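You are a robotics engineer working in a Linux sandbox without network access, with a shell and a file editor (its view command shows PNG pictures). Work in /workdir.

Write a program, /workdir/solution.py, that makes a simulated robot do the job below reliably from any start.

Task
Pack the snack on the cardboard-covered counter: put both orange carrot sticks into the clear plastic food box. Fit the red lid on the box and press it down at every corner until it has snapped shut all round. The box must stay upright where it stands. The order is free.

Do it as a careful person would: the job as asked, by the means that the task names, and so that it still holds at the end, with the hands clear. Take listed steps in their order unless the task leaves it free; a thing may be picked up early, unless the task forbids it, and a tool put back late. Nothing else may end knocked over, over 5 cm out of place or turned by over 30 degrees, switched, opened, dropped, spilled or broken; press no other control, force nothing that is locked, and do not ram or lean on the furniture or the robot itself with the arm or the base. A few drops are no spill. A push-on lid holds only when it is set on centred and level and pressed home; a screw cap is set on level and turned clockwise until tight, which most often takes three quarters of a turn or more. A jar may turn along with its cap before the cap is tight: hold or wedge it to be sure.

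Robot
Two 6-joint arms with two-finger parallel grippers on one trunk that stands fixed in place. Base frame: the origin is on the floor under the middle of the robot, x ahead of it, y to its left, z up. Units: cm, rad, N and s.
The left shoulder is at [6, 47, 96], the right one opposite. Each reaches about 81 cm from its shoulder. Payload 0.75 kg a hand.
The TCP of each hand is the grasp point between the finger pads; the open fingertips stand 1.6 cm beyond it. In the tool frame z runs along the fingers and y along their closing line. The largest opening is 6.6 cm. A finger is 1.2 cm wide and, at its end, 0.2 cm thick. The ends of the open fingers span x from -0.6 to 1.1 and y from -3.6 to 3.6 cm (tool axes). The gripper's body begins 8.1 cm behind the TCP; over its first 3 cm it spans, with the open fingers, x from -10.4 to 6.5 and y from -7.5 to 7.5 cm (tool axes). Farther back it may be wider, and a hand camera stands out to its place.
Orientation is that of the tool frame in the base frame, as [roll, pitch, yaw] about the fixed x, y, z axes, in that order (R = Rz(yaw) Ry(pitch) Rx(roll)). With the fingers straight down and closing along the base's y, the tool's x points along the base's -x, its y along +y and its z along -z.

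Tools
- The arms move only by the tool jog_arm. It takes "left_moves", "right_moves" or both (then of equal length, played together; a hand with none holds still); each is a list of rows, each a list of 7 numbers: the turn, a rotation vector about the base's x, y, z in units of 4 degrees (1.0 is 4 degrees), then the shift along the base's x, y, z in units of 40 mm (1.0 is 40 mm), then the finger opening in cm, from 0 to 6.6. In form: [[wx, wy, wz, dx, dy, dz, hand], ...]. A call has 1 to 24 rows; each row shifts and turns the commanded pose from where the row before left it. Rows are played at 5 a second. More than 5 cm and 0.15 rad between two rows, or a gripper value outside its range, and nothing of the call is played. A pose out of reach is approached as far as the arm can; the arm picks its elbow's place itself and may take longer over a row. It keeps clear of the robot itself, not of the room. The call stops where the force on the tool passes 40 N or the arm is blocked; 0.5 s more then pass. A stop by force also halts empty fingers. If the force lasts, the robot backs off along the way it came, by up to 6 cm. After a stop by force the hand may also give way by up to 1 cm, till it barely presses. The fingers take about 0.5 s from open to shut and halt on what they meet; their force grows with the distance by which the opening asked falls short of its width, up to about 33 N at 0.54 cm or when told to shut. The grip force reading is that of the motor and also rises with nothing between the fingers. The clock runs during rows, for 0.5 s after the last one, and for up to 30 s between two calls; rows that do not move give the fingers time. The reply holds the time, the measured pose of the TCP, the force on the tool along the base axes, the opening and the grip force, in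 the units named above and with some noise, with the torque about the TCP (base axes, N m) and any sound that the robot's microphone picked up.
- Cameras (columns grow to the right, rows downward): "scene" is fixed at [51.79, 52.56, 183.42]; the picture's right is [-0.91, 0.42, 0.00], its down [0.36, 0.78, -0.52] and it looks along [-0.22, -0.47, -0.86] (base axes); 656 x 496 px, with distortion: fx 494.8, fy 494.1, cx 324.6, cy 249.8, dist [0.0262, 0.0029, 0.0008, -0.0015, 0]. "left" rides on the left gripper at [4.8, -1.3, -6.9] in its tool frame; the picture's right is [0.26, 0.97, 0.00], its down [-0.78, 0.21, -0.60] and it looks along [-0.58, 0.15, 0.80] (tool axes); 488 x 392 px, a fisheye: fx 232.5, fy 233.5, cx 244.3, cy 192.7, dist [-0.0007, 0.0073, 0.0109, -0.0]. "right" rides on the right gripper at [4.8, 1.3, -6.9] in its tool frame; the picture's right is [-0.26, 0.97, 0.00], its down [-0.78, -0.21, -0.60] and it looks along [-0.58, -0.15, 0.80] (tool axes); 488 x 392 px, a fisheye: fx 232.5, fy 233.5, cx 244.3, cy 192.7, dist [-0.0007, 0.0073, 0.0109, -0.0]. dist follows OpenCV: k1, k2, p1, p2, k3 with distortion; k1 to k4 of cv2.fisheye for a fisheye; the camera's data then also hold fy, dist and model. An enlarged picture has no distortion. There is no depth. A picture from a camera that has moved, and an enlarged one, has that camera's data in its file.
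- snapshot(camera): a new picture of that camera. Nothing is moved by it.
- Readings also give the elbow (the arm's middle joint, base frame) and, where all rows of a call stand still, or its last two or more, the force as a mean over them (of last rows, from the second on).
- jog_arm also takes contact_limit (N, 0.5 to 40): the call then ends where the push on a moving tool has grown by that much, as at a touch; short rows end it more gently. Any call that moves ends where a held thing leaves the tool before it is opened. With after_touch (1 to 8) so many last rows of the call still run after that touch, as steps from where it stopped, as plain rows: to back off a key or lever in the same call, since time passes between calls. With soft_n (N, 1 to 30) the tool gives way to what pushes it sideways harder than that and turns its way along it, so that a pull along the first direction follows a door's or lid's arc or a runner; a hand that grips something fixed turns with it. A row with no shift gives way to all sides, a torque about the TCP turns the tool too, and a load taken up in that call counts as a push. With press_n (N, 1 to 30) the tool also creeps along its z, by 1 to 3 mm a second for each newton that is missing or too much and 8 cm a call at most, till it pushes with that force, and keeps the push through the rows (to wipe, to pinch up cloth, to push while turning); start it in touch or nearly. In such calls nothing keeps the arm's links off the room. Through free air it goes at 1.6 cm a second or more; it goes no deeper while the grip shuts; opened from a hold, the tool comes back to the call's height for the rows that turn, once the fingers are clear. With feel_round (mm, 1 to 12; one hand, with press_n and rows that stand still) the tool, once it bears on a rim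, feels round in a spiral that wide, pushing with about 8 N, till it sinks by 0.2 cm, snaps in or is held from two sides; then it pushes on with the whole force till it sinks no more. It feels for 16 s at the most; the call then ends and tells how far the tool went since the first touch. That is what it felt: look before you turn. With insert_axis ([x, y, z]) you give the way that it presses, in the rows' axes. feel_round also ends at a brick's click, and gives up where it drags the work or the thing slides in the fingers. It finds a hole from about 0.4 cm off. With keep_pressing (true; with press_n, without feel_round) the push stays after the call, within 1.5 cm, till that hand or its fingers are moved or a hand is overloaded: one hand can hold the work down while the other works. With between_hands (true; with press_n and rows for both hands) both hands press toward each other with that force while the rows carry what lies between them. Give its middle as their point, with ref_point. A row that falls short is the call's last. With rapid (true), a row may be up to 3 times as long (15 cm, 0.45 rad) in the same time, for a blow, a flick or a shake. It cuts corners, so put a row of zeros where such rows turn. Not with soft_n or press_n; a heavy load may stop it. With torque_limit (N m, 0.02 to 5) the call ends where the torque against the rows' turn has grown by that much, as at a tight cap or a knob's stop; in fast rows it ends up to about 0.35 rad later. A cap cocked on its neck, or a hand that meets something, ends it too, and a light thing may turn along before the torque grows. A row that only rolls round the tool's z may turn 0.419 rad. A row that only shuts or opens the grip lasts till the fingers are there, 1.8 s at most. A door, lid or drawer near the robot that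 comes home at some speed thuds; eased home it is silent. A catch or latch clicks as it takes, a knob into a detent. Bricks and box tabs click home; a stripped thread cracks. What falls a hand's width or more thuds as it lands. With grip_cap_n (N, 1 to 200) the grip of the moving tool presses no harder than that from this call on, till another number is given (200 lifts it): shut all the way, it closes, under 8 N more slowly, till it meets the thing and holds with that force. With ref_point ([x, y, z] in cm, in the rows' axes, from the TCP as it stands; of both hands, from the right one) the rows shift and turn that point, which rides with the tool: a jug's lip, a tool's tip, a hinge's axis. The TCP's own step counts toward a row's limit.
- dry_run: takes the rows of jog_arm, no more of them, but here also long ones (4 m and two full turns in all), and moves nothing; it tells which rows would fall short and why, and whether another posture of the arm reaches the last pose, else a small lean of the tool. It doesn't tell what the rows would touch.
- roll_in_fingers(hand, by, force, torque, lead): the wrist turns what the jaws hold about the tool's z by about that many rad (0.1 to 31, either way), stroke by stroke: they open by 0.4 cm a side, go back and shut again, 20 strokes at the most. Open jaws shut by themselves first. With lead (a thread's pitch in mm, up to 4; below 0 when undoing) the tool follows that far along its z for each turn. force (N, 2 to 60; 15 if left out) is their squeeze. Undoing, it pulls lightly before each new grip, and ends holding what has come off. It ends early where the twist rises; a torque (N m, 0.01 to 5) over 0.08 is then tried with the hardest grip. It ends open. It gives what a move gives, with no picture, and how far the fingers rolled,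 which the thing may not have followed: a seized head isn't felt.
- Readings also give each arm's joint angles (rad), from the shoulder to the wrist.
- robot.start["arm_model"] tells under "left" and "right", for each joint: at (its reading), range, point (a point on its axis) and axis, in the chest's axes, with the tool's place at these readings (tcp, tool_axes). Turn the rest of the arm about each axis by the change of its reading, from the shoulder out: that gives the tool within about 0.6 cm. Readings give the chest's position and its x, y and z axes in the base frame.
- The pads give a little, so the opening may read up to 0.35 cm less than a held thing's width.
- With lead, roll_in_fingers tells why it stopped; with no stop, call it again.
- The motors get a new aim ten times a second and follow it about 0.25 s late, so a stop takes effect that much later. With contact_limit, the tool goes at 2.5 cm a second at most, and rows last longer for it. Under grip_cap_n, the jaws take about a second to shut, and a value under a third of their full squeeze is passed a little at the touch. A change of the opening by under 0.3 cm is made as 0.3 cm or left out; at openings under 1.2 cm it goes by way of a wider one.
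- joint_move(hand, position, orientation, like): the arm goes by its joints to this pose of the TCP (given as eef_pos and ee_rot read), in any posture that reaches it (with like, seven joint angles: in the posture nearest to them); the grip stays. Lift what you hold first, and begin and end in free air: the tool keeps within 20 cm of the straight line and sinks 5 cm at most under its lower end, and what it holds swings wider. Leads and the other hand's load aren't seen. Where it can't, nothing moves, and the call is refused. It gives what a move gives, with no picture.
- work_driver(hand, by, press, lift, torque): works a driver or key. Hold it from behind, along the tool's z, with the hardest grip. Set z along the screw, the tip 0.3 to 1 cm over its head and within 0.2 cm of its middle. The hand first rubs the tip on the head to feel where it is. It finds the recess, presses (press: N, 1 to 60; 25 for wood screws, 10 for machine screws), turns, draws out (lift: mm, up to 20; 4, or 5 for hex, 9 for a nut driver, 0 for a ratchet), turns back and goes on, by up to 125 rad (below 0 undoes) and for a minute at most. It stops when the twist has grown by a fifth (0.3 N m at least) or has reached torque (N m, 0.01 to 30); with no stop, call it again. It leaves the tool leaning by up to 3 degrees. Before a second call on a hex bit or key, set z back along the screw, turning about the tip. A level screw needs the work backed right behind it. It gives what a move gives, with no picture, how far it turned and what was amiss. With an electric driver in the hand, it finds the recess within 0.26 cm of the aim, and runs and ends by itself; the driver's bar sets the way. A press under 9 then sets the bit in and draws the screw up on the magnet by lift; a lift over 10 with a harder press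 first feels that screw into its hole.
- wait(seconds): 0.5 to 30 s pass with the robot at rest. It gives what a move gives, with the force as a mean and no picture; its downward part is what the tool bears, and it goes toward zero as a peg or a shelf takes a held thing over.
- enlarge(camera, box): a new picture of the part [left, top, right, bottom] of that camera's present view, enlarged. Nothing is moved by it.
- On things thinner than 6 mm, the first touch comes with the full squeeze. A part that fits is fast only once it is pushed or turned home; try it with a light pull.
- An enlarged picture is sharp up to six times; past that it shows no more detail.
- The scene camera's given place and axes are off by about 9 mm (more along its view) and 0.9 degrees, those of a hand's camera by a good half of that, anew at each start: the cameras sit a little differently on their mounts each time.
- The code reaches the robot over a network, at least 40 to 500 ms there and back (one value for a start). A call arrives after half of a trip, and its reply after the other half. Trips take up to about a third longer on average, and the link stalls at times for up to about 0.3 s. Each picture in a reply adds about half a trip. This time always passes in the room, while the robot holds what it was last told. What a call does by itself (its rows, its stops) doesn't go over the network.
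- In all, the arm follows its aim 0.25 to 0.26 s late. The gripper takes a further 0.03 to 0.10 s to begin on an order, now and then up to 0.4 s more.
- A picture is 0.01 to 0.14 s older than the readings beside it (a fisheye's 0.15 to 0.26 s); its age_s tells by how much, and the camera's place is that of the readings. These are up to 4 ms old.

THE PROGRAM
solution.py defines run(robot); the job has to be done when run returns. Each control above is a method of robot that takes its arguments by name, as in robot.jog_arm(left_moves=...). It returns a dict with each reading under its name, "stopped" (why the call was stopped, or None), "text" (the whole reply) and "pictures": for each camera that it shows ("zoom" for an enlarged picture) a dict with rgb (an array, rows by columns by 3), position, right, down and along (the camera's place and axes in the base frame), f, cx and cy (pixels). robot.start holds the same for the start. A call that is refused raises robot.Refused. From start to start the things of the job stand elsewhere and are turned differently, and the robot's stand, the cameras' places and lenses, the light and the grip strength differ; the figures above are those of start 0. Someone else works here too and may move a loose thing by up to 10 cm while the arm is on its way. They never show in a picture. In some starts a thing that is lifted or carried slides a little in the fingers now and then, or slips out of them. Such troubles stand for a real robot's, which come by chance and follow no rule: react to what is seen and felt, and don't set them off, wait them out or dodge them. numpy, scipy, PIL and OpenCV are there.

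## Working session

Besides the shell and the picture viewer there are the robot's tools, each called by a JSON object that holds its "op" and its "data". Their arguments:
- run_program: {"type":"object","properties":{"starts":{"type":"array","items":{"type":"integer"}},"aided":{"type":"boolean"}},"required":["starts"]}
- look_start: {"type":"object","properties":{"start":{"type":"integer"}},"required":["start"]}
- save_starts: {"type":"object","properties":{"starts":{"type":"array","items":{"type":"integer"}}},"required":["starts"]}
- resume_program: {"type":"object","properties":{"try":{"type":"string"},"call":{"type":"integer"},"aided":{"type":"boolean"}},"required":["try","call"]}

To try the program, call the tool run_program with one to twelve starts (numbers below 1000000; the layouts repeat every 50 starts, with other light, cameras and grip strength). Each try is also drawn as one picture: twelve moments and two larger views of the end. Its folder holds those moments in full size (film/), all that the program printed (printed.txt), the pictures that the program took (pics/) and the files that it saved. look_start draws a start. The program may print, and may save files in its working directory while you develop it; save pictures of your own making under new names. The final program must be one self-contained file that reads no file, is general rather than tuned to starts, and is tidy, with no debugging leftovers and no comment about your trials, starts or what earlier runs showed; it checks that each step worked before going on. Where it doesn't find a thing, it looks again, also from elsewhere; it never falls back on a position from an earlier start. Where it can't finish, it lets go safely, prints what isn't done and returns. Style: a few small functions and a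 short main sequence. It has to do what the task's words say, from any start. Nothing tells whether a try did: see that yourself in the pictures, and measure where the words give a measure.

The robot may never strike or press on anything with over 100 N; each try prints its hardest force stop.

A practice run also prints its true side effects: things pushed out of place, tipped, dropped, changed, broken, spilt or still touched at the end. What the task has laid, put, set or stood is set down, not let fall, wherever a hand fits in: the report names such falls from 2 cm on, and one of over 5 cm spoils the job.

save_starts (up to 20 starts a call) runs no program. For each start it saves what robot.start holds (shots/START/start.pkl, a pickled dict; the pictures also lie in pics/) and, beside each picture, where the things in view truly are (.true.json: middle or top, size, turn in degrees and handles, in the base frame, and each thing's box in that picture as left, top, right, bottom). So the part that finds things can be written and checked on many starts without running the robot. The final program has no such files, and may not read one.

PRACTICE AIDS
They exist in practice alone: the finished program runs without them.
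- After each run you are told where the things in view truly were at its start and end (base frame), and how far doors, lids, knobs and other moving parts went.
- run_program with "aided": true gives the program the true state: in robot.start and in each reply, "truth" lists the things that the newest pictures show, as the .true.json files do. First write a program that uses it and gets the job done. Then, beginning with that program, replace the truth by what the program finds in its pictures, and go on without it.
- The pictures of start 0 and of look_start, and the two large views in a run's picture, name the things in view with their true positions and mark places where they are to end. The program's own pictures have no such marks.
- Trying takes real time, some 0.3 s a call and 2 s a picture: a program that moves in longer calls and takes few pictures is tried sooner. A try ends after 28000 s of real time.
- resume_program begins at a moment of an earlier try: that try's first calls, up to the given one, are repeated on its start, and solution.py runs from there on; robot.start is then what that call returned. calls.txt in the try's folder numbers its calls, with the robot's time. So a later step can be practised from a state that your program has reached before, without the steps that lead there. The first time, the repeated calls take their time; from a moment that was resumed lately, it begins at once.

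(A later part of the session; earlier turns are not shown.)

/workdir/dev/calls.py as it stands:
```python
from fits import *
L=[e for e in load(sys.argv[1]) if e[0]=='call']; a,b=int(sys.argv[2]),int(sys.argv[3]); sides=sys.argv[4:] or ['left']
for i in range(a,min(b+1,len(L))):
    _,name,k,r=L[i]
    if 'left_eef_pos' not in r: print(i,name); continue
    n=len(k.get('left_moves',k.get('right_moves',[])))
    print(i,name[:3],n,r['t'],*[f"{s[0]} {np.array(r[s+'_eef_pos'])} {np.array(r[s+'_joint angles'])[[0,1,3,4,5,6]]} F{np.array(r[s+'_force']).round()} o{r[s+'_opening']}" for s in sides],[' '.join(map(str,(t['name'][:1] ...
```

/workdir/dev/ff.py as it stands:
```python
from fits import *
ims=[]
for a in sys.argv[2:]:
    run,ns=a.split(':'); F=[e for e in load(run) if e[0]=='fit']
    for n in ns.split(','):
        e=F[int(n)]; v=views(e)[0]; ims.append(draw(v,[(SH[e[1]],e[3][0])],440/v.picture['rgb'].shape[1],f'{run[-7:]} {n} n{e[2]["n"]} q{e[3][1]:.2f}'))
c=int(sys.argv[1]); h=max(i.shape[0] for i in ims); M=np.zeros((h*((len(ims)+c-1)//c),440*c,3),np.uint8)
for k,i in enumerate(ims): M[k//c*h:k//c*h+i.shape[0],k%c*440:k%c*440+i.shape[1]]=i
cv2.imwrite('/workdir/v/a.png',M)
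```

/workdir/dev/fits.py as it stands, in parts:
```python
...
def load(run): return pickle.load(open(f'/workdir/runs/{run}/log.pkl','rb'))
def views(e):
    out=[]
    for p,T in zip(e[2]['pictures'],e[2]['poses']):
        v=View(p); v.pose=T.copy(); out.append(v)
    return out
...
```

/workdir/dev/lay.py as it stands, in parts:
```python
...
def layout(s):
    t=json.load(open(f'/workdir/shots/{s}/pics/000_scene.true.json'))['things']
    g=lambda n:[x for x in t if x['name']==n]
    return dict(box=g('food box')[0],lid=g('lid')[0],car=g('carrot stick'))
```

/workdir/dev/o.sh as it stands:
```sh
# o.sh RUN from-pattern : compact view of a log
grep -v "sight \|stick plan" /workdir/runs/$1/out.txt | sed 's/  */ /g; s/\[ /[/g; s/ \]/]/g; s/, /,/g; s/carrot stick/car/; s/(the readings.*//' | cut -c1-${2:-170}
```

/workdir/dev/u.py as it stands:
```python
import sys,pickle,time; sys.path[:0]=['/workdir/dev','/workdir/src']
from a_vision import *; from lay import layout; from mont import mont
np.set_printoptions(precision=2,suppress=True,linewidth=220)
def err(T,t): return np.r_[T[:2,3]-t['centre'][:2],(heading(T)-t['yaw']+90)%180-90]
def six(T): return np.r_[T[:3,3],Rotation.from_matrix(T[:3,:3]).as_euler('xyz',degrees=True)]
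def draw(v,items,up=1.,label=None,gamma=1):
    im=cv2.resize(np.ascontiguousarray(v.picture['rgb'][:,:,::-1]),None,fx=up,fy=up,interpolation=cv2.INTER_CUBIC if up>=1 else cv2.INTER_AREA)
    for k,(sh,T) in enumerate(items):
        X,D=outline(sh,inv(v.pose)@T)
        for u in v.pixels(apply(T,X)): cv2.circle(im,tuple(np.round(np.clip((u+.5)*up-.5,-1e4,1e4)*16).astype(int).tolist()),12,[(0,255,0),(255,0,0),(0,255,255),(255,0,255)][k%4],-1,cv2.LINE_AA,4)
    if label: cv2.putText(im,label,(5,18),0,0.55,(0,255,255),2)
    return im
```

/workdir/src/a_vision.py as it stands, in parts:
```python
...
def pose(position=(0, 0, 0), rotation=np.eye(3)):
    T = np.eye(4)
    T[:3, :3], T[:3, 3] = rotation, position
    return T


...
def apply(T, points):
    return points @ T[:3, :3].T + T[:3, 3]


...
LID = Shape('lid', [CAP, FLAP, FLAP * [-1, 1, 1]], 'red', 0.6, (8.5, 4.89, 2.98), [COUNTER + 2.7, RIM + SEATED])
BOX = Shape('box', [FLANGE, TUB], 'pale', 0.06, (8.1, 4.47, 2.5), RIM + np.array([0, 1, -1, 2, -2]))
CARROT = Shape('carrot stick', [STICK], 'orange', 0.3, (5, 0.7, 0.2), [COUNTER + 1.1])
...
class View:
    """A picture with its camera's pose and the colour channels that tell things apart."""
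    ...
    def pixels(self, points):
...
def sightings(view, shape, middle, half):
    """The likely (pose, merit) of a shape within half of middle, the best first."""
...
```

View /workdir/v/a.png

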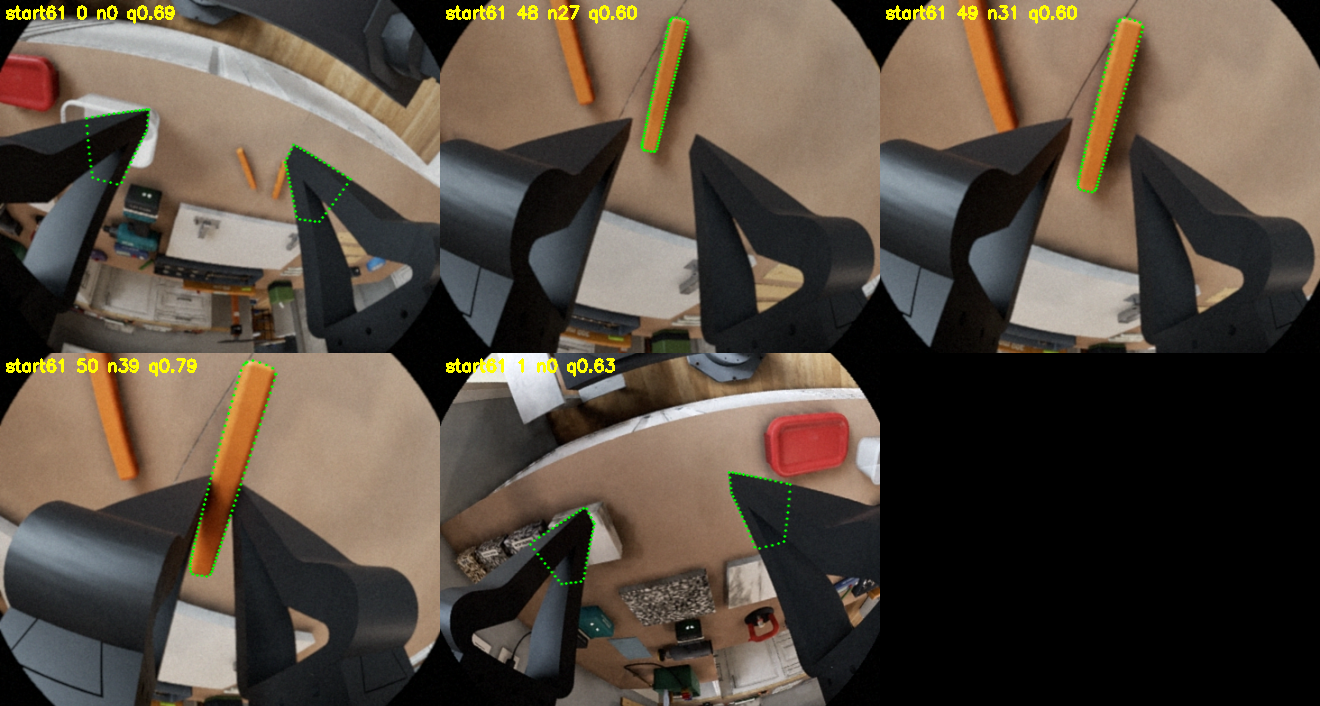

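```bash
cd /workdir; for s in 53 56 57 60 62; do echo "== $s"; sh dev/o.sh 026_start$s 150 | grep -B4 "stick is not held\|car is not held\|>> .*force" | grep -v "^--\|^find\|^ found"; done
```

```text
== 53
 close car [47.47 16.83 92.67 -0.13 2.61 68.61] 0.48 [(47.3,17.2,92.0,-112.0,0),(38.3,16.5,92.0,-16.0,0)]
 gripped 1.1 [(47.6,17.1,92.1,-113.0,3),(38.3,16.5,92.0,-16.0,0)]
 held car [0.2 -0.1 0.39 2.33 -0.57 -0.51] 0.56 1.1 [(47.7,17.1,95.5,-112.0,4),(38.3,16.5,92.0,-16.0,0)]
 held car [-0.04 -0.23 -0.2 -2.86 -1.45 0.03] 0.36 1.1 [(32.1,-2.5,108.9,-56.0,10),(38.3,16.5,92.0,-16.0,0)]
! the car is not held properly 38 82.7
 close car [47.56 16.69 92.62 0.25 2.27 67.23] 0.58 [(47.5,17.0,92.0,-113.0,0),(46.4,-2.1,92.4,-55.0,0)]
 gripped 1.1 [(47.8,16.7,92.1,-114.0,2),(46.4,-2.1,92.4,-55.0,0)]
 held car [0.1 -0.13 0.6 3.91 4.57 -1.85] 0.69 1.1 [(47.8,16.5,95.8,-114.0,3),(46.4,-2.1,92.4,-55.0,0)]
 held car [-0.04 -0.24 -0.37 -2.3 -6.78 1.57] 0.36 1.1 [(31.9,-2.5,108.5,-52.0,14),(46.4,-2.1,92.4,-55.0,0)]
! the car is not held properly 130 246.1
 held car [-0.02 -0.19 -0.22 -2.89 -0.85 -0.29] 0.43 1.1 [(32.0,-2.0,108.7,-54.0,15),(46.4,-2.1,92.4,-55.0,0)]
 close box [46.11 -2.11 97.96 -0.06 0.66 124.6] 0.75 [(46.4,-1.9,94.5,-54.0,0)]
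 laid 1.1 [(45.3,-0.8,93.6,-55.0,1),(46.7,-2.2,92.4,-55.0,0)] [(46.4,-1.9,94.5,-55.0,0)]
 opened [(45.5,-0.7,93.6,-56.0,3),(46.8,-2.1,92.5,-56.0,5)] [(46.4,-1.9,94.5,-55.0,0)]
 >> 190 348.3 ['stopped in row 1 (left hand): the force on the tool passed its limit at 40 N 
== 56
 close car [26.54 28.22 91.8 -0.26 -0.32 85.08] 0.84 [(27.0,29.1,92.0,86.0,0),(41.2,7.2,92.4,-75.0,0)]
 close car [26.71 28.44 92.23 0.06 -0.37 85.15] 0.76 [(27.0,29.1,92.0,86.0,0),(41.2,7.2,92.4,-75.0,0)]
 >> 69 141.4 ['stopped in row 1 (left hand): the force on the tool passed its limit at 40 N 
== 57
 close car [31.91 21.64 92.27 -1.05 0.66 80.79] 0.67 [(32.0,21.3,92.0,82.0,0),(37.9,15.6,92.0,123.0,0)]
 gripped 1.09 [(31.9,21.3,92.1,82.0,3),(37.9,15.6,92.0,123.0,0)]
 held car [0.16 0.09 0.74 4.07 7.03 -1.81] 0.70 1.09 [(31.8,21.4,95.7,82.0,3),(37.9,15.6,92.0,123.0,0)]
 held car [0.03 -0.3 -0.86 -1.41 -17.54 6.1] 0.68 1.09 [(23.5,2.4,110.2,94.0,10),(37.9,15.6,92.0,123.0,0)]
! the car is not held properly 34 67.4
== 60
 close car [48.4 15.88 95.51 -0.18 -9.67 148.52] 0.58 [(50.4,14.7,92.0,-33.0,0),(40.7,-3.7,92.4,-91.0,0)]
 close car [48.64 15.67 95.15 -0.34 -11.6 149.18] 0.72 [(50.4,14.7,92.0,-33.0,0),(40.7,-3.7,92.4,-91.0,0)]
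 gripped 0.0 [(50.4,14.7,92.0,-33.0,0),(40.7,-3.7,92.4,-91.0,0)]
 held car [0.92 0.46 -1.24 -5.61 -8.53 -2.59] 0.39 0.0 [(50.4,14.7,92.0,-33.0,0),(40.7,-3.7,92.4,-91.0,0)]
! the car is not held properly 80 153.1
 close car [49.6 15.11 92.86 -0.19 -4.46 149.47] 0.41 [(50.4,14.7,92.0,-33.0,0),(40.7,-3.7,92.4,-91.0,0)]
 close car [49.9 15.09 92.84 -0.11 -4.59 148.12] 0.56 [(50.4,14.7,92.0,-33.0,0),(40.7,-3.7,92.4,-91.0,0)]
 gripped 0.0 [(50.6,15.0,92.0,-30.0,0),(40.7,-3.7,92.4,-91.0,0)]
 held car [1.3 0.21 -1.18 1.68 -8.41 -1.46] 0.24 0.0 [(50.6,15.0,92.0,-30.0,0),(40.7,-3.7,92.4,-91.0,0)]
! the car is not held properly 110 208.4
== 62
 held car [0.08 -0.07 -0.06 -0.5 -4.6 0.42] 0.88 1.08 [(34.4,4.5,92.4,-153.0,0),(43.2,33.7,95.9,159.0,0)]
 held car [0.01 0.01 -0. 0.11 -1.03 0.07] 0.87 1.08 [(34.4,4.5,92.4,-153.0,0),(25.1,10.1,110.2,-154.0,11)]
 close box [34.76 4.5 97.42 0.02 -0.07 26.42] 0.69 [(35.2,4.9,94.5,26.0,0)]
 laid 1.08 [(34.3,4.2,92.4,-153.0,1),(35.1,4.8,93.5,-154.0,2)] [(35.2,4.9,94.5,26.0,0)]
 >> 86 177.1 ['stopped in row 1 (left hand): the force on the tool passed its limit at 40 N 
```

```bash
cd /workdir/dev; for s in 53 57 60; do python3 fits.py 026_start$s | awk '$2=="orange" && $NF!=1.2' | head -8 | sed "s/^/$s /"; done
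```

```text
53 40 orange 20 [47.42 16.66 92.47 -0.2   2.35 68.18] 0.48 3
53 41 orange 24 [47.47 16.83 92.67 -0.13  2.61 68.61] 0.48 0.6
53 42 orange 32 [47.85 16.93 96.66  2.45  2.21 68.21] 0.56 2
53 53 orange 38 [ 31.75  -2.51 109.66  -5.68   9.86 123.43] 0.36 2
53 82 orange 66 [ 37.71  16.28  92.36   0.7    0.08 -15.25] 0.67 3
53 83 orange 69 [ 37.75  16.43  92.47   0.62   0.42 -14.7 ] 0.80 0.6
53 84 orange 77 [ 37.65  16.37  96.64  -1.91   1.03 -14.67] 0.70 2
53 95 orange 83 [ 33.69  -5.01 108.82  -1.63  -2.22 -56.51] 0.51 2
57 30 orange 17 [31.69 21.62 92.02 -1.35  1.21 81.2 ] 0.71 3
57 31 orange 21 [31.91 21.64 92.27 -1.05  0.66 80.79] 0.67 0.6
57 32 orange 28 [31.77 21.82 96.55  3.53  7.17 78.94] 0.70 2
57 43 orange 34 [ 23.83   2.46 110.14  -7.12  -7.04  98.88] 0.68 2
57 68 orange 60 [31.89 21.6  92.06 -0.34  0.96 80.69] 0.56 3
57 69 orange 63 [31.96 21.93 92.37 -0.31  1.25 80.42] 0.46 0.6
57 70 orange 68 [31.73 21.9  96.9   3.98  9.5  77.98] 0.71 2
57 81 orange 74 [ 24.74   1.58 110.9   -4.74  -2.72  97.74] 0.56 2
60 43 orange 23 [32.72 19.53 92.84 -0.05 -0.69 43.16] 0.81 3
60 44 orange 26 [32.81 19.48 93.25  0.22 -0.5  43.63] 0.58 0.6
60 45 orange 32 [32.84 19.22 96.65  1.09 -1.51 43.86] 0.65 2
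60 56 orange 38 [ 28.8    0.88 108.85  -5.42  -9.03  92.2 ] 0.81 2
60 85 orange 71 [ 48.4   15.88  95.51  -0.18  -9.67 148.52] 0.58 3
60 86 orange 74 [ 48.64  15.67  95.15  -0.34 -11.6  149.18] 0.72 0.6
60 87 orange 80 [ 47.65  15.99  98.18  -5.71 -20.03 146.83] 0.39 2
60 111 orange 99 [ 49.6   15.11  92.86  -0.19  -4.46 149.47] 0.41 3
```

```bash
cd /workdir/dev; python3 ff.py 3 026_start53:41,42,53 026_start57:31,32,43 026_start60:85,86,111
```

```text
(no output)
```

View /workdir/v/a.png

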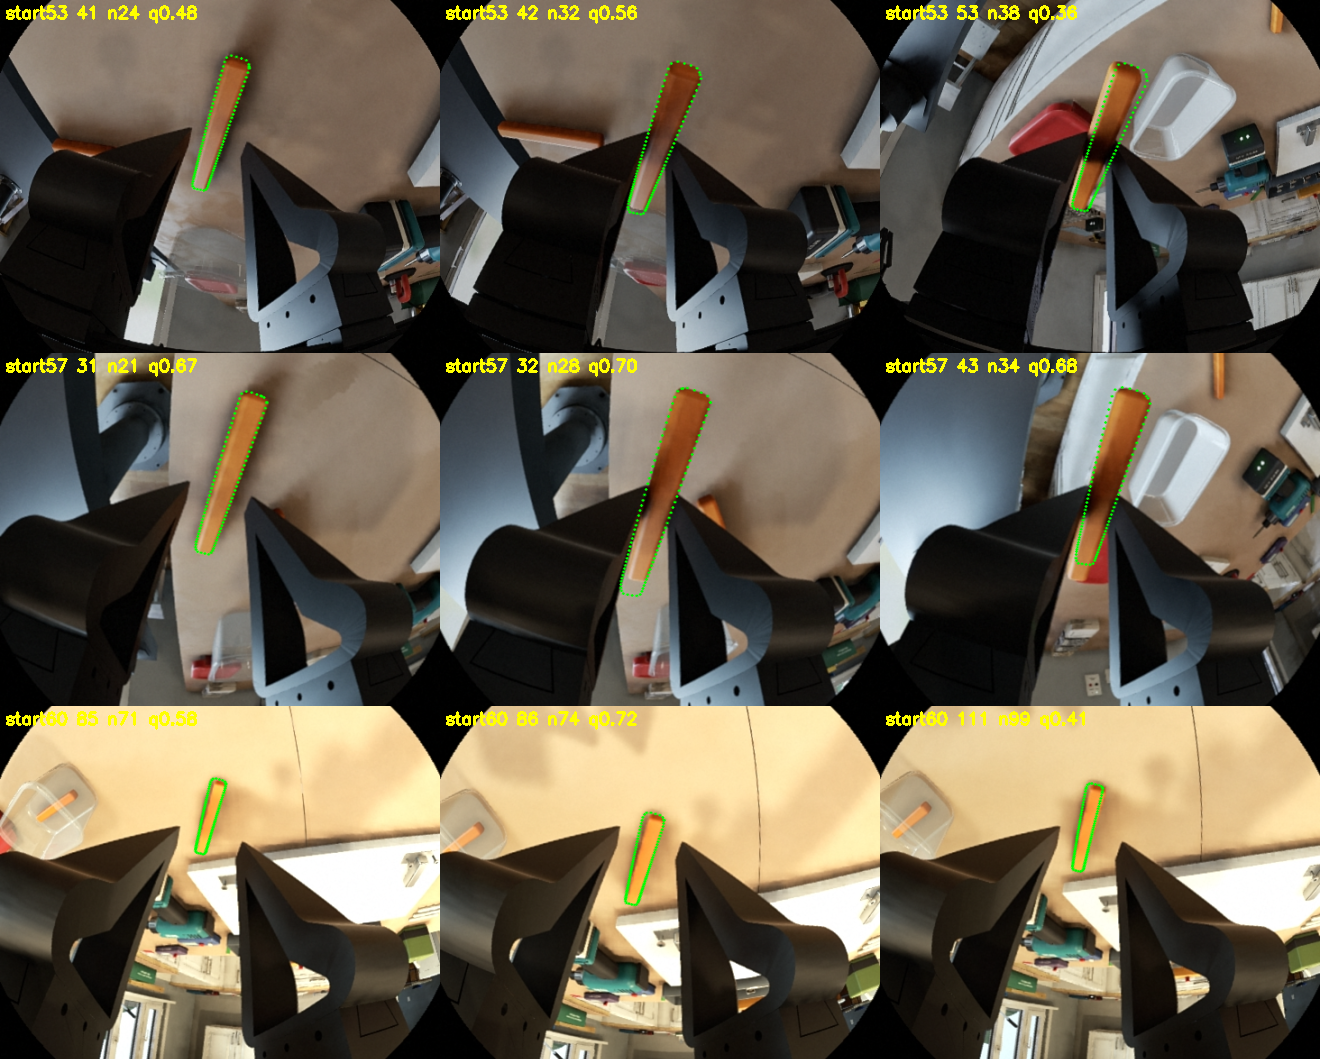

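```bash
cd /workdir; sh dev/o.sh 026_start60 150 | grep -A9 "^find lid" | sed -n 1,11p;  sh dev/o.sh 026_start60 150 | grep "held lid"; cd dev;  python3 fits.py 026_start60 | awk '$2=="red" && $NF==2' | head -3;  python3 fits.py 026_start57 | awk '$2=="pale" && $3>150 && $3<165' | cut -c1-90; cd ..; sh dev/o.sh 026_start57 150 | grep "skew" | cut -c1-40,60-160
```

```text
find lid [33.46 -32.14 88.54 0. 0. 91.55] right 214 409.9
 found [35.62 -27.69 94.25 0. 0. 90.58] [(36.0,-27.0,93.3,-90.0,0)] skew [-1.01 0.37 0.29]
 lid plan 0 0 180 [180,180] True
 watch [40.83 -3.29 97.78 0.95 -0.29 -86.28] 0.89
 close lid [36.56 -27.71 94.22 -0.47 -0.74 -90.42] 0.96 [(36.0,-27.0,93.3,-90.0,0)]
 close lid [36.51 -27.64 94.31 -0.57 -0.69 -90.35] 0.88 [(36.0,-27.0,93.3,-90.0,0)]
 close lid [36.51 -27.64 94.33 -0.59 -0.64 -90.27] 0.85 [(36.0,-27.0,93.3,-90.0,0)]
 gripped 1.92 [(36.1,-27.0,93.4,-90.0,1)]
 held lid [-0.9 1.52 0.23 -4.06 -4.01 -37.27] 0.52 1.92 [(36.2,-27.0,97.4,-90.0,1)]
! the lid is not held properly 243 452.6
find lid [33.41 -32.09 88.54 0. 0. 91.6] right 252 470.7
 held lid [-0.9 1.52 0.23 -4.06 -4.01 -37.27] 0.52 1.92 [(36.2,-27.0,97.4,-90.0,1)]
 held lid [-0.88 1.51 0.26 -4.03 -3.93 -37.16] 0.53 1.92 [(36.2,-26.7,97.5,-90.0,1)]
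 held lid [-0.88 1.53 0.17 -4.51 -4.39 -37.75] 0.53 1.92 [(36.0,-26.9,97.3,-90.0,2)]
 held lid [-0.88 0.64 0.63 -12.08 -5.96 -45.33] 0.09 1.56 [(36.3,-26.8,94.7,-90.0,30)]
 held lid [-0.95 1.49 0.27 -3.69 -3.84 -37.03] 0.46 1.92 [(37.3,-26.9,97.3,-90.0,1)]
259 red 243 [  38.01  -26.78   98.37   -4.15   -4.99 -127.67] 0.52 2
296 red 285 [  38.07  -26.44   98.51   -4.35   -5.35 -127.13] 0.53 2
329 red 325 [  37.94  -26.75   98.34   -4.22   -5.32 -128.17] 0.53 2
169 pale 155 [35.22  0.41 97.42 -2.22  0.28 92.01] 0.79 1.2
170 pale 155 [35.22  0.41 97.42 -2.21  0.28 92.01] 0.80 1.2
171 pale 155 [35.22  0.41 97.42 -2.21  0.29 92.01] 0.80 1.2
172 pale 155 [35.22  0.41 97.42 -2.21  0.29 92.01] 0.80 1.2
173 pale 155 [35.22  0.41 97.42 -2.23  0.28 92.01] 0.80 1.2
174 pale 155 [35.22  0.41 97.42 -2.24  0.28 92.01] 0.80 1.2
175 pale 155 [35.22  0.41 97.43 -2.19  0.3  92.01] 0.80 1.2
176 pale 155 [35.22  0.41 97.43 -2.2   0.29 92.01] 0.79 1.2
177 pale 155 [35.22  0.41 97.42 -2.24  0.3  91.99] 0.80 1.2
178 pale 155 [35.22  0.41 97.42 -2.23  0.3  91.99] 0.80 1.2
 found [36.52 -0.03 97.04 -0. 0. 91.75] .0,0)] skew [-1.43 4.03 -0.]
 found [30.94 21.36 91.37 0. 0. 80.86] [0,0),(37.9,15.6,92.0,123.0,0)] skew [-1.43 4.03 -0.]
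 found [35.51 0.66 97.2 -0. 0. 91.52] [(,0)] skew [1.18 7.68 -0.01]
 found [31.91 21.43 91.45 0. 0. 80.37] [0,0),(37.9,15.6,92.0,123.0,0)] skew [-1.72 0.92 -0.02]
 found [36.56 -0.24 97.19 -0. -0. 92.06]2.0,0)] skew [-1.87 3.77 -0.04]
 found [37.06 15.48 92.03 0. 0. 122.46] .0,0),(37.9,15.6,92.0,123.0,0)] skew [-1.87 3.77 -0.04]
 found [36.92 -0.39 97.48 0. 0. 92.01] [0,0)] skew [-2.03 2.3 -0.04]
```

```bash
cd /workdir/dev; python3 fits.py 026_start57 | awk '$2=="pale"' | awk '{k=$3; if(k!=p) print; p=k}' | cut -c1-90 | head -14; python3 ff.py 3 026_start60:258,259 026_start57:169; cp ../v/a.png ../v/b.png
```

```text
2 pale 3 [  59.37  -16.87   98.99   -1.04    1.58 -179.76] 0.40 1.2
12 pale 6 [37.58  0.34 97.14 -4.12 -1.3  91.75] 0.86 1.2
33 pale 32 [36.78 -0.12 96.68  3.29 -0.31 91.64] 0.74 1.2
44 pale 47 [37.37  0.38 97.72 -7.61  1.41 91.5 ] 0.83 1.2
54 pale 53 [37.46 -0.14 97.42 -0.19 -0.07 91.51] 0.77 1.2
71 pale 72 [37.78 -0.3  96.91 -1.33  0.26 91.6 ] 0.84 1.2
82 pale 78 [37.57 -0.12 97.19 -0.   -0.1  91.4 ] 0.66 0.75
83 pale 89 [35.26  0.57 97.27 -2.69  0.28 91.99] 0.81 1.2
93 pale 91 [38.17  1.45 98.06  0.45  0.73 92.59] 0.68 1.2
103 pale 94 [36.94 -0.15 97.24 -1.53 -0.32 92.06] 0.85 1.2
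123 pale 123 [36.97 -0.43 96.29  1.43  0.16 91.98] 0.87 1.2
134 pale 132 [37.38 -0.25 97.17  0.12 -0.08 91.63] 0.72 0.75
135 pale 143 [35.29  0.47 97.34 -1.84  0.15 92.05] 0.84 1.2
145 pale 145 [38.2   1.3  98.01 -1.13  0.64 92.62] 0.70 1.2
```

View /workdir/v/b.png

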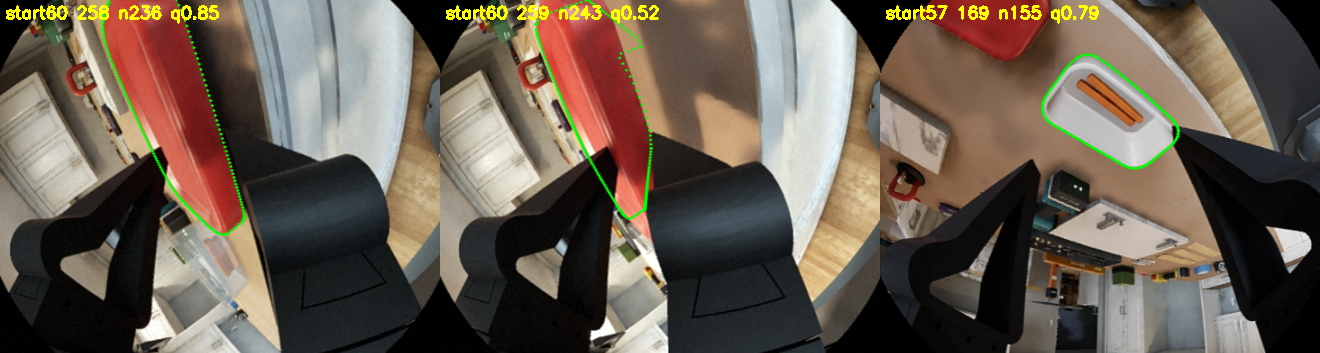

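```bash
cd /workdir/dev; ls; sed -n 1,40p u.py; cat t30.py | head -40; python3 calls.py 026_start60 358 366 right | cut -c1-200
```

```text
B.pkl
a_vision_old.py
b_arm_old.py
boxes.pkl
calib.py
calls.py
e1.py
e2.py
e3.py
e4.py
e5.py
e6.py
e7.py
e8.py
e9.py
exp_press.py
fake.py
fc.py
ff.py
fits.py
fz.py
grips.pkl
h.sh
lay.py
lib0.py
lib1.py
mont.py
o.sh
reach.py
res.py
show.py
sub.py
t1.py
t10.py
t11.py
t12.py
t13.py
t14.py
t15.py
t16.py
t17.py
t18.py
t19.py
t2.py
t20.py
t21.py
t22.py
t23.py
t24.py
t25.py
t26.py
t27.py
t28.py
t29.py
t3.py
t30.py
t31.py
t32.py
t33.py
t34.py
t35.py
t36.py
t37.py
t38.py
t39.py
t4.py
t40.py
t41.py
t42.py
t43.py
t44.py
t45.py
t5.py
t6.py
t7.py
t8.py
t9.py
u.py
vis0.py
zz.py
import sys,pickle,time; sys.path[:0]=['/workdir/dev','/workdir/src']
from a_vision import *; from lay import layout; from mont import mont
np.set_printoptions(precision=2,suppress=True,linewidth=220)
def err(T,t): return np.r_[T[:2,3]-t['centre'][:2],(heading(T)-t['yaw']+90)%180-90]
def six(T): return np.r_[T[:3,3],Rotation.from_matrix(T[:3,:3]).as_euler('xyz',degrees=True)]
def draw(v,items,up=1.,label=None,gamma=1):
    im=cv2.resize(np.ascontiguousarray(v.picture['rgb'][:,:,::-1]),None,fx=up,fy=up,interpolation=cv2.INTER_CUBIC if up>=1 else cv2.INTER_AREA)
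    for k,(sh,T) in enumerate(items):
        X,D=outline(sh,inv(v.pose)@T)
        for u in v.pixels(apply(T,X)): cv2.circle(im,tuple(np.round(np.clip((u+.5)*up-.5,-1e4,1e4)*16).astype(int).tolist()),12,[(0,255,0),(255,0,0),(0,255,255),(255,0,255)][k%4],-1,cv2.LINE_AA,4)
    if label: cv2.putText(im,label,(5,18),0,0.55,(0,255,255),2)
    return im
from u import *
import a_vision; a_vision.print=lambda *a:0
from multiprocessing import Pool
def one(s):
    cv2.setNumThreads(1)
    v=View(pickle.load(open(f'/workdir/shots/{s}/start.pkl','rb'))['pictures']['scene']); l=layout(s%50); r=[]
    for sh,ts in((BOX,[l['box']]),(LID,[l['lid']]),(CARROT,l['car'])):
        S=sightings(v,sh,(42,4),(22,46)); ok=[min(norm(T[:2,3]-t['centre'][:2]) for t in ts)<4.5 for T,m in S]
        r.append(','.join('%s%.0f'%('' if o else 'x',100*m) for o,(T,m) in list(zip(ok,S))[:len(ts)+1]))
    return '%d: '%s+' '.join(r)
if __name__=='__main__':
    import os
    print(*Pool(2).map(one,sorted(int(x) for x in os.listdir('/workdir/shots'))[:40]),sep=' | ')
358 jog 2 653.9 r [ 31.26 -27.03  94.32] [ 1.13 -0.2   2.51 -1.28  0.86  0.49] F[-6. -7.  2.] o3.21 ['f 40.6 -3.6 94.5 -86 0', 'l 35.9 -27.0 93.3 -90 0'] 
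359 jog 2 654.9 r [ 31.31 -27.09  94.1 ] [ 1.12 -0.2   2.51 -1.27  0.84  0.48] F[-6. -9.  1.] o3.21 ['f 40.6 -3.6 94.5 -86 0', 'l 35.9 -27.0 93.3 -90 0'] 
360 jog 2 655.9 r [ 31.44 -27.02  94.2 ] [ 1.12 -0.19  2.5  -1.27  0.85  0.48] F[ -3. -10.   2.] o3.21 ['f 40.6 -3.6 94.5 -86 0', 'l 35.9 -27.0 93.3 -90 0'] 
361 jog 3 657.4 r [ 31.49 -27.03  94.22] [ 1.13 -0.19  2.5  -1.27  0.85  0.48] F[ -2. -11.   1.] o1.92 ['f 40.6 -3.6 94.5 -86 0', 'l 36.1 -27.0 93.4 -90 2'] 
362 jog 4 658.8 r [ 31.44 -26.92  97.89] [ 1.13 -0.29  2.44 -1.14  0.91  0.28] F[  2.   2. -10.] o2.01 ['f 40.6 -3.6 94.5 -86 0', 'l 36.2 -26.8 96.9 -90 4'] 
363 wai 0 659.9 r [ 31.48 -26.93  97.96] [ 1.13 -0.29  2.43 -1.14  0.91  0.28] F[ 2.  1. -9.] o1.56 ['f 40.6 -3.6 94.5 -86 0', 'l 36.3 -26.8 94.7 -90 30'] 
364 snapshot
365 jog 13 663.6 r [ 31.48 -26.88  98.04] [ 1.13 -0.29  2.43 -1.14  0.91  0.28] F[ 3.  5. -8.] o1.56 ['f 40.6 -3.6 94.5 -86 0', 'l 36.3 -26.8 94.8 -90 30'] 
366 jog 3 665.5 r [ 31.47 -26.95  96.56] [ 1.13 -0.26  2.46 -1.19  0.89  0.36] F[ 2. -0. -2.] o0.0 ['f 40.6 -3.6 94.5 -86 0', 'l 37.1 -26.9 93.3 -90 0'] stopped in row 3 (right hand): the held thing l
```

```bash
cd /workdir/dev; cat > t50.py <<'E'
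from fits import *
ims=[]
for run,i in (('026_start60',86),('026_start53',42),('026_start61',49)):
    e=[e for e in load(run) if e[0]=='fit'][i]; v=views(e)[0]; T=e[3][0]
    c=v.pixels(T[None,:3,3])[0].astype(int); 
    print(run)
    row=v.picture['rgb'][c[1]-15,c[0]-22:c[0]+30:2]
    print(row.T)
    col=v.pixels(apply(T,np.c_[np.linspace(-6,6,13),np.zeros(13),np.zeros(13)])).astype(int)
    print(v.picture['rgb'][col[:,1],col[:,0]].T)
E
python3 t50.py
```

```text
026_start60
[[227 224 224 220 216 206 194 172 147 127 167 232 255 255 255 255 255 255 244 205 199 199 204 209 213 218]
 [183 180 179 175 169 159 145 126 106  84  94 133 159 166 168 170 171 169 156 144 148 149 154 158 163 169]
 [124 121 119 117 114 106  96  82  68  49  46  55  62  64  64  64  66  67  71  84  94  94  99 101 103 109]]
[[181 232 255 255 255 254 255 255 255 255 254 255 235]
 [137 185 194 185 178 176 168 164 166 160 164 171 198]
 [ 90 120  73  69  67  64  63  61  63  61  63  65 140]]
026_start53
[[ 23  22  22  21  30  34  27  50  78  98  95  94 101 101 103 103 105 106  92  69  35  17  18  19  21  23]
 [ 15  14  15  12  14  14   8  34  65  82  72  65  71  71  71  71  70  70  56  34  12  10  15  16  18  20]
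 [ 11  10  10   6   6   5   2  31  66  82  67  56  61  61  60  59  58  56  42  17   3   9  15  16  18  21]]
[[107 103 168 165 157 154 138 103  91  99 107 121 118]
 [107  98 141 134 123 116  99  71  55  47  49  50 102]
 [105  95 128 118 104  96  82  60  41  26  22  10  89]]
026_start61
[[145 134 133 125 117 114 154 201 206 200 196 195 194 203 197 199 196 196 179 153 103  64  61  64  65  69]
 [110 107 102  95  93  85 104 130 131 123 116 114 110 117 114 115 112 113  90  72  45  35  39  42  42  45]
 [ 89  86  83  78  76  61  58  60  56  48  44  41  41  48  44  44  43  48  34  26  15  18  24  27  25  29]]
[[143 149 202 199 195 197 195 199 193 192 189 153 153]
 [121 117 123 115 113 117 109 115 111 107 102 110 128]
 [107  88  52  47  47  49  39  44  42  37  33  83 104]]
```

```bash
cd /workdir/dev; ls ../shots | tr '\n' ' '; cat > t51.py <<'E'
from fits import *
import glob
D=[]
for r in sorted(glob.glob('/workdir/runs/0[12]*')):
    run=r.split('/')[-1]
    try: L=load(run)
    except Exception: continue
    seen=set()
    for e in L:
        if e[0]=='fit' and e[1]=='orange' and len(e[2]['pictures'])==1 and e[2]['pictures'][0].get('model')=='fisheye' and e[2]['n'] not in seen and e[2].get('truth'):
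            seen.add(e[2]['n']); k=e[2]
            D.append(dict(run=run,n=k['n'],pic=k['pictures'][0],pose=k['poses'][0],guess=k['guess'],reach=k['reach'],T=e[3][0],q=e[3][1],truth=[t for t in k['truth'] if t['name']=='carrot stick']))
import collections
print(len(D),collections.Counter(d['reach'] for d in D),sorted(set(d['run'].split('start')[1] for d in D)))
pickle.dump(D,open('/tmp/cars.pkl','wb'))
E
python3 t51.py; df -h /workdir | tail -1
```

```text
0 1 10 11 12 13 14 15 16 17 18 19 2 20 21 22 23 24 25 26 27 28 29 3 30 31 32 33 34 35 36 37 38 39 4 5 6 7 8 9 494 Counter({2: 163, 1.2: 134, 0.6: 98, 1.5: 63, 3: 36}) ['1', '10', '13', '2', '20', '22', '26', '4', '52', '53', '54', '56', '57', '60', '61', '62', '63', '64', '8', '9']
/dev/vda        252G  5.2G   76G   7% /
```

{"op": "save_starts", "data": {"starts": [100,101,102,103,104,105,106,107,108,109,110,111,112,113,114,115,116,117,118,119]}}

```text
shots/100: start.pkl, pics/000_scene.true.json, pics/000_right.true.json, pics/000_left.true.json
shots/101: start.pkl, pics/000_scene.true.json, pics/000_right.true.json, pics/000_left.true.json
shots/102: start.pkl, pics/000_scene.true.json, pics/000_right.true.json, pics/000_left.true.json
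shots/103: start.pkl, pics/000_scene.true.json, pics/000_right.true.json, pics/000_left.true.json
shots/104: start.pkl, pics/000_scene.true.json, pics/000_right.true.json, pics/000_left.true.json
shots/105: start.pkl, pics/000_scene.true.json, pics/000_right.true.json, pics/000_left.true.json
shots/106: start.pkl, pics/000_scene.true.json, pics/000_right.true.json, pics/000_left.true.json
shots/107: start.pkl, pics/000_scene.true.json, pics/000_right.true.json, pics/000_left.true.json
shots/108: start.pkl, pics/000_scene.true.json, pics/000_right.true.json, pics/000_left.true.json
shots/109: start.pkl, pics/000_scene.true.json, pics/000_right.true.json, pics/000_left.true.json
shots/110: start.pkl, pics/000_scene.true.json, pics/000_right.true.json, pics/000_left.true.json
shots/111: start.pkl, pics/000_scene.true.json, pics/000_right.true.json, pics/000_left.true.json
shots/112: start.pkl, pics/000_scene.true.json, pics/000_right.true.json, pics/000_left.true.json
shots/113: start.pkl, pics/000_scene.true.json, pics/000_right.true.json, pics/000_left.true.json
shots/114: start.pkl, pics/000_scene.true.json, pics/000_right.true.json, pics/000_left.true.json
shots/115: start.pkl, pics/000_scene.true.json, pics/000_right.true.json, pics/000_left.true.json
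shots/116: start.pkl, pics/000_scene.true.json, pics/000_right.true.json, pics/000_left.true.json
shots/117: start.pkl, pics/000_scene.true.json, pics/000_right.true.json, pics/000_left.true.json
shots/118: start.pkl, pics/000_scene.true.json, pics/000_right.true.json, pics/000_left.true.json
shots/119: start.pkl, pics/000_scene.true.json, pics/000_right.true.json, pics/000_left.true.json
```

{"op": "save_starts", "data": {"starts": [120,121,122,123,124,125,126,127,128,129,130,131,132,133,134,135,136,137,138,139]}}

```text
shots/120: start.pkl, pics/000_scene.true.json, pics/000_right.true.json, pics/000_left.true.json
shots/121: start.pkl, pics/000_scene.true.json, pics/000_right.true.json, pics/000_left.true.json
shots/122: start.pkl, pics/000_scene.true.json, pics/000_right.true.json, pics/000_left.true.json
shots/123: start.pkl, pics/000_scene.true.json, pics/000_right.true.json, pics/000_left.true.json
shots/124: start.pkl, pics/000_scene.true.json, pics/000_right.true.json, pics/000_left.true.json
shots/125: start.pkl, pics/000_scene.true.json, pics/000_right.true.json, pics/000_left.true.json
shots/126: start.pkl, pics/000_scene.true.json, pics/000_right.true.json, pics/000_left.true.json
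shots/127: start.pkl, pics/000_scene.true.json, pics/000_right.true.json, pics/000_left.true.json
shots/128: start.pkl, pics/000_scene.true.json, pics/000_right.true.json, pics/000_left.true.json
shots/129: start.pkl, pics/000_scene.true.json, pics/000_right.true.json, pics/000_left.true.json
shots/130: start.pkl, pics/000_scene.true.json, pics/000_right.true.json, pics/000_left.true.json
shots/131: start.pkl, pics/000_scene.true.json, pics/000_right.true.json, pics/000_left.true.json
shots/132: start.pkl, pics/000_scene.true.json, pics/000_right.true.json, pics/000_left.true.json
shots/133: start.pkl, pics/000_scene.true.json, pics/000_right.true.json, pics/000_left.true.json
shots/134: start.pkl, pics/000_scene.true.json, pics/000_right.true.json, pics/000_left.true.json
shots/135: start.pkl, pics/000_scene.true.json, pics/000_right.true.json, pics/000_left.true.json
shots/136: start.pkl, pics/000_scene.true.json, pics/000_right.true.json, pics/000_left.true.json
shots/137: start.pkl, pics/000_scene.true.json, pics/000_right.true.json, pics/000_left.true.json
shots/138: start.pkl, pics/000_scene.true.json, pics/000_right.true.json, pics/000_left.true.json
shots/139: start.pkl, pics/000_scene.true.json, pics/000_right.true.json, pics/000_left.true.json
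```

```bash
cd /workdir/dev; cat lay.py; cat > t52.py <<'E'
from u import *
import a_vision,os; a_vision.print=lambda *a:0
from multiprocessing import Pool
which=sys.argv[1]; cams=sys.argv[2].split(',')
def one(s):
    cv2.setNumThreads(1); P=pickle.load(open(f'/workdir/shots/{s}/start.pkl','rb'))['pictures']; l=layout(s%50); out=[]
    for cam in cams:
        v=View(P[cam])
        for sh,ts in((BOX,[l['box']]),(LID,[l['lid']]),(CARROT,l['car'])):
            if sh.name[0] not in which: continue
            if cam=='scene': S=sightings(v,sh,(42,4),(22,46))
            for t in ts:
                if cam!='scene':
                    px=v.pixels(np.array([t['centre']]))[0]
                    if norm(np.subtract(t['centre'],v.pose[:3,3]))>42 or norm(px-[244,192])>170 or px[1]>190+0*px[0]and abs(px[0]-250)>60 or (px[1]>110 and abs(px[0]-250)>85): continue
                    S=sightings(v,sh,t['centre'][:2],(13,13))
                good=[m for T,m in S if norm(T[:2,3]-t['centre'][:2])<4.5 and abs(err(T,t)[2])<12]
                bad=[m for T,m in S if min(norm(T[:2,3]-x['centre'][:2]) for x in ts)>=4.5]
                out.append((cam,sh.name,s,max(good+[0]),max(bad+[0])))
    return out
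if __name__=='__main__':
    R=sum(Pool(2).map(one,sorted(int(x) for x in os.listdir('/workdir/shots'))),[])
    for k in sorted(set(r[:2] for r in R)):
        r=[x[2:] for x in R if x[:2]==k]; g=np.array([x[1] for x in r])
        print(k,len(r),'median %.2f'%np.median(g),'worst',' '.join('%d:%.2f'%x[:2] for x in sorted(r,key=lambda x:x[1])[:9]),'| false',' '.join('%d:%.2f/%.2f'%(x[0],x[2],x[1]) for x in sorted(r,key=lambda x:-x[2])[:5]))
E
time python3 t52.py blc scene,left
```

```text
import json,pickle,numpy as np
def layout(s):
    t=json.load(open(f'/workdir/shots/{s}/pics/000_scene.true.json'))['things']
    g=lambda n:[x for x in t if x['name']==n]
    return dict(box=g('food box')[0],lid=g('lid')[0],car=g('carrot stick'))
Still running in the background as job /tmp/bash_jobs.1000/8c5a7317cd35 (pid 9368).
```

```bash
cat /tmp/bash_jobs.1000/8c5a7317cd35/stdout | tail -7; tail -4 /tmp/bash_jobs.1000/8c5a7317cd35/stderr; env | grep -i "thread"; nproc
```

```text
    g=lambda n:[x for x in t if x['name']==n]
    return dict(box=g('food box')[0],lid=g('lid')[0],car=g('carrot stick'))
('left', 'box') 5 median 0.70 worst 116:0.68 114:0.69 24:0.70 124:0.72 14:0.74 | false 14:0.00/0.74 24:0.00/0.70 114:0.00/0.69 116:0.00/0.68 124:0.00/0.72
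('left', 'carrot stick') 123 median 0.59 worst 12:0.00 16:0.00 26:0.00 39:0.00 118:0.00 136:0.10 36:0.11 13:0.12 126:0.13 | false 39:0.42/0.00 39:0.42/0.87 23:0.26/0.54 130:0.26/0.77 128:0.25/0.53
('scene', 'box') 80 median 0.77 worst 9:0.00 24:0.49 18:0.51 124:0.53 107:0.54 110:0.55 16:0.57 112:0.59 38:0.61 | false 9:0.67/0.00 18:0.42/0.51 124:0.42/0.53 112:0.39/0.59 138:0.34/0.77
('scene', 'carrot stick') 160 median 0.52 worst 10:0.00 21:0.00 110:0.00 114:0.00 114:0.00 23:0.10 4:0.27 25:0.28 110:0.31 | false 10:0.73/0.53 10:0.73/0.00 114:0.47/0.00 114:0.47/0.00 21:0.28/0.62
('scene', 'lid') 80 median 0.82 worst 21:0.42 114:0.55 18:0.58 118:0.59 8:0.59 22:0.61 13:0.64 128:0.64 110:0.65 | false 123:0.67/0.83 21:0.23/0.42 0:0.00/0.86 1:0.00/0.89 2:0.00/0.88

real	17m44.735s
user	30m2.424s
sys	0m20.376s
2
```

```bash
cd /workdir/dev; cat > t53.py <<'E'
from u import *
ims=[]
for a in sys.argv[2:]:
    s=int(a); v=View(pickle.load(open(f'/workdir/shots/{s}/start.pkl','rb'))['pictures'][sys.argv[1]]); l=layout(s%50)
    c=v.pixels(np.array([t['centre'] for t in l['car']])).mean(0).astype(int); h=90 if sys.argv[1]=='left' else 60
    c=np.clip(c,h,np.array(v.rgb.shape[1::-1])-h); sl=np.s_[c[1]-h:c[1]+h,c[0]-h:c[0]+h]
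    im=np.vstack([v.picture['rgb'][sl][:,:,::-1],np.uint8(255*np.clip(v.colour['orange'][sl],0,1))[:,:,None].repeat(3,2)])
    im=cv2.resize(im,(160,320),interpolation=cv2.INTER_AREA); cv2.putText(im,a,(3,15),0,.5,(0,255,255),2); ims.append(im)
cv2.imwrite('/workdir/v/a.png',np.hstack(ims))
E
python3 t53.py left 12 16 26 39 118 136 36 13 126; cp ../v/a.png /tmp/1.png; python3 t53.py scene 10 21 110 114 23 4 25 9 18; python3 -c "
import cv2,numpy as np; cv2.imwrite('/workdir/v/a.png',np.vstack([cv2.imread('/tmp/1.png'),cv2.imread('/workdir/v/a.png')]))"
```

```text
(no output)
```

View /workdir/v/a.png

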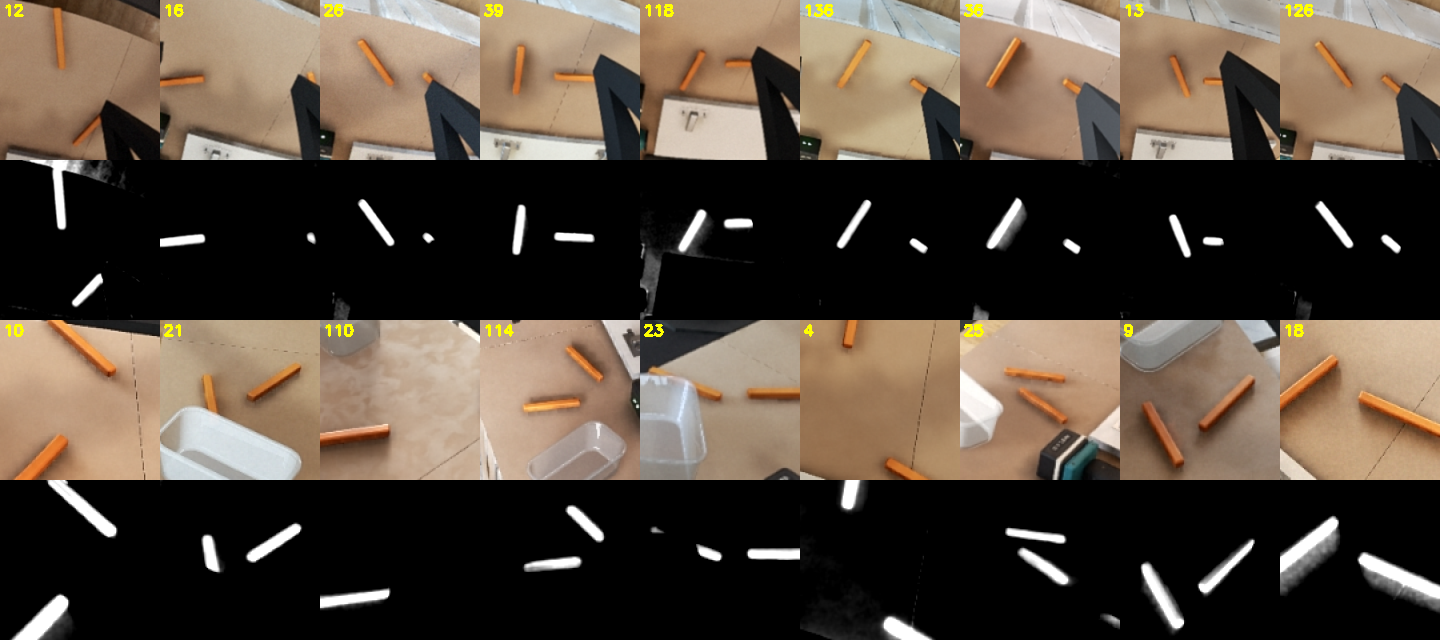

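```bash
cd /workdir/dev; cat > t54.py <<'E'
from u import *
D=pickle.load(open('/tmp/cars.pkl','rb'))
ims=[]
for a in sys.argv[2:]:
    s,ns=a.split(':')
    for n in ns.split(','):
        d=[d for d in D if d['run'].endswith('start'+s) and d['n']==int(n)][-1]; v=View(d['pic']); sl=np.s_[10:290,120:380]
        im=np.vstack([v.picture['rgb'][sl][:,:,::-1],np.uint8(255*np.clip(v.colour['orange'][sl],0,1))[:,:,None].repeat(3,2)])
        im=cv2.resize(im,(180,388),interpolation=cv2.INTER_AREA); cv2.putText(im,s+':'+n,(3,15),0,.5,(0,255,255),2); ims.append(im)
c=int(sys.argv[1]); ims+=[0*ims[0]]*(-len(ims)%c)
cv2.imwrite('/workdir/v/a.png',np.vstack([np.hstack(ims[i:i+c]) for i in range(0,len(ims),c)]))
E
python3 -c "
import pickle
print([(d['n'],d['reach']) for d in pickle.load(open('/tmp/cars.pkl','rb')) if d['run']=='026_start60'])"; grep -n "sight car\|does not find" ../runs/026_start60/out.txt | sed 's/  */ /g' | cut -c1-70 | sed -n 1,14p
```

```text
[(16, 1.2), (19, 1.2), (23, 3), (26, 0.6), (32, 2), (38, 2), (65, 1.2), (71, 3), (74, 0.6), (80, 2), (94, 1.2), (99, 3), (102, 0.6), (110, 2), (125, 1.2), (130, 1.2), (141, 1.2), (147, 1.2), (150, 1.2), (157, 1.2), (160, 1.2), (164, 1.2), (170, 1.2), (175, 3), (179, 0.6), (187, 2), (193, 2)]
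7: sight carrot stick [48.7 15.6 96.5] m 0.30 q 0.62 s 0.74
8: sight carrot stick [45.5 17.6 96.8] m 0.14 q 0.41 s 0.29
9:! the left camera does not find the carrot stick
11: sight carrot stick [32.5 19.8 93.3] m 0.51 q 0.83 s 0.68
12: sight carrot stick [27.9 18.2 99.7] m 0.27 q 0.55 s 0.42
13: sight carrot stick [ 28.5 22.4 100.9] m 0.10 q 0.27 s 0.31
14: sight carrot stick [24.2 20.9 88.2] m 0.07 q 0.16 s 0.34
37: sight carrot stick [48.9 15.6 96.5] m 0.40 q 0.81 s 0.73
38: sight carrot stick [45.9 17.4 97.6] m 0.16 q 0.47 s 0.29
53: sight carrot stick [49.4 15.1 91.9] m 0.69 q 0.77 s 0.72
54: sight carrot stick [52.7 13. 91.2] m 0.15 q 0.47 s 0.26
69: sight carrot stick [48.9 15.7 96.4] m 0.36 q 0.80 s 0.72
70:! the left camera does not find the carrot stick
72: sight carrot stick [49.2 15.6 95.6] m 0.35 q 0.66 s 0.72
```

```bash
cd /workdir/dev; python3 t54.py 8 60:16,65,125,130,74,102,179,193 53:24,32,38,77 57:28,34 61:31,82
```

```text
(no output)
```

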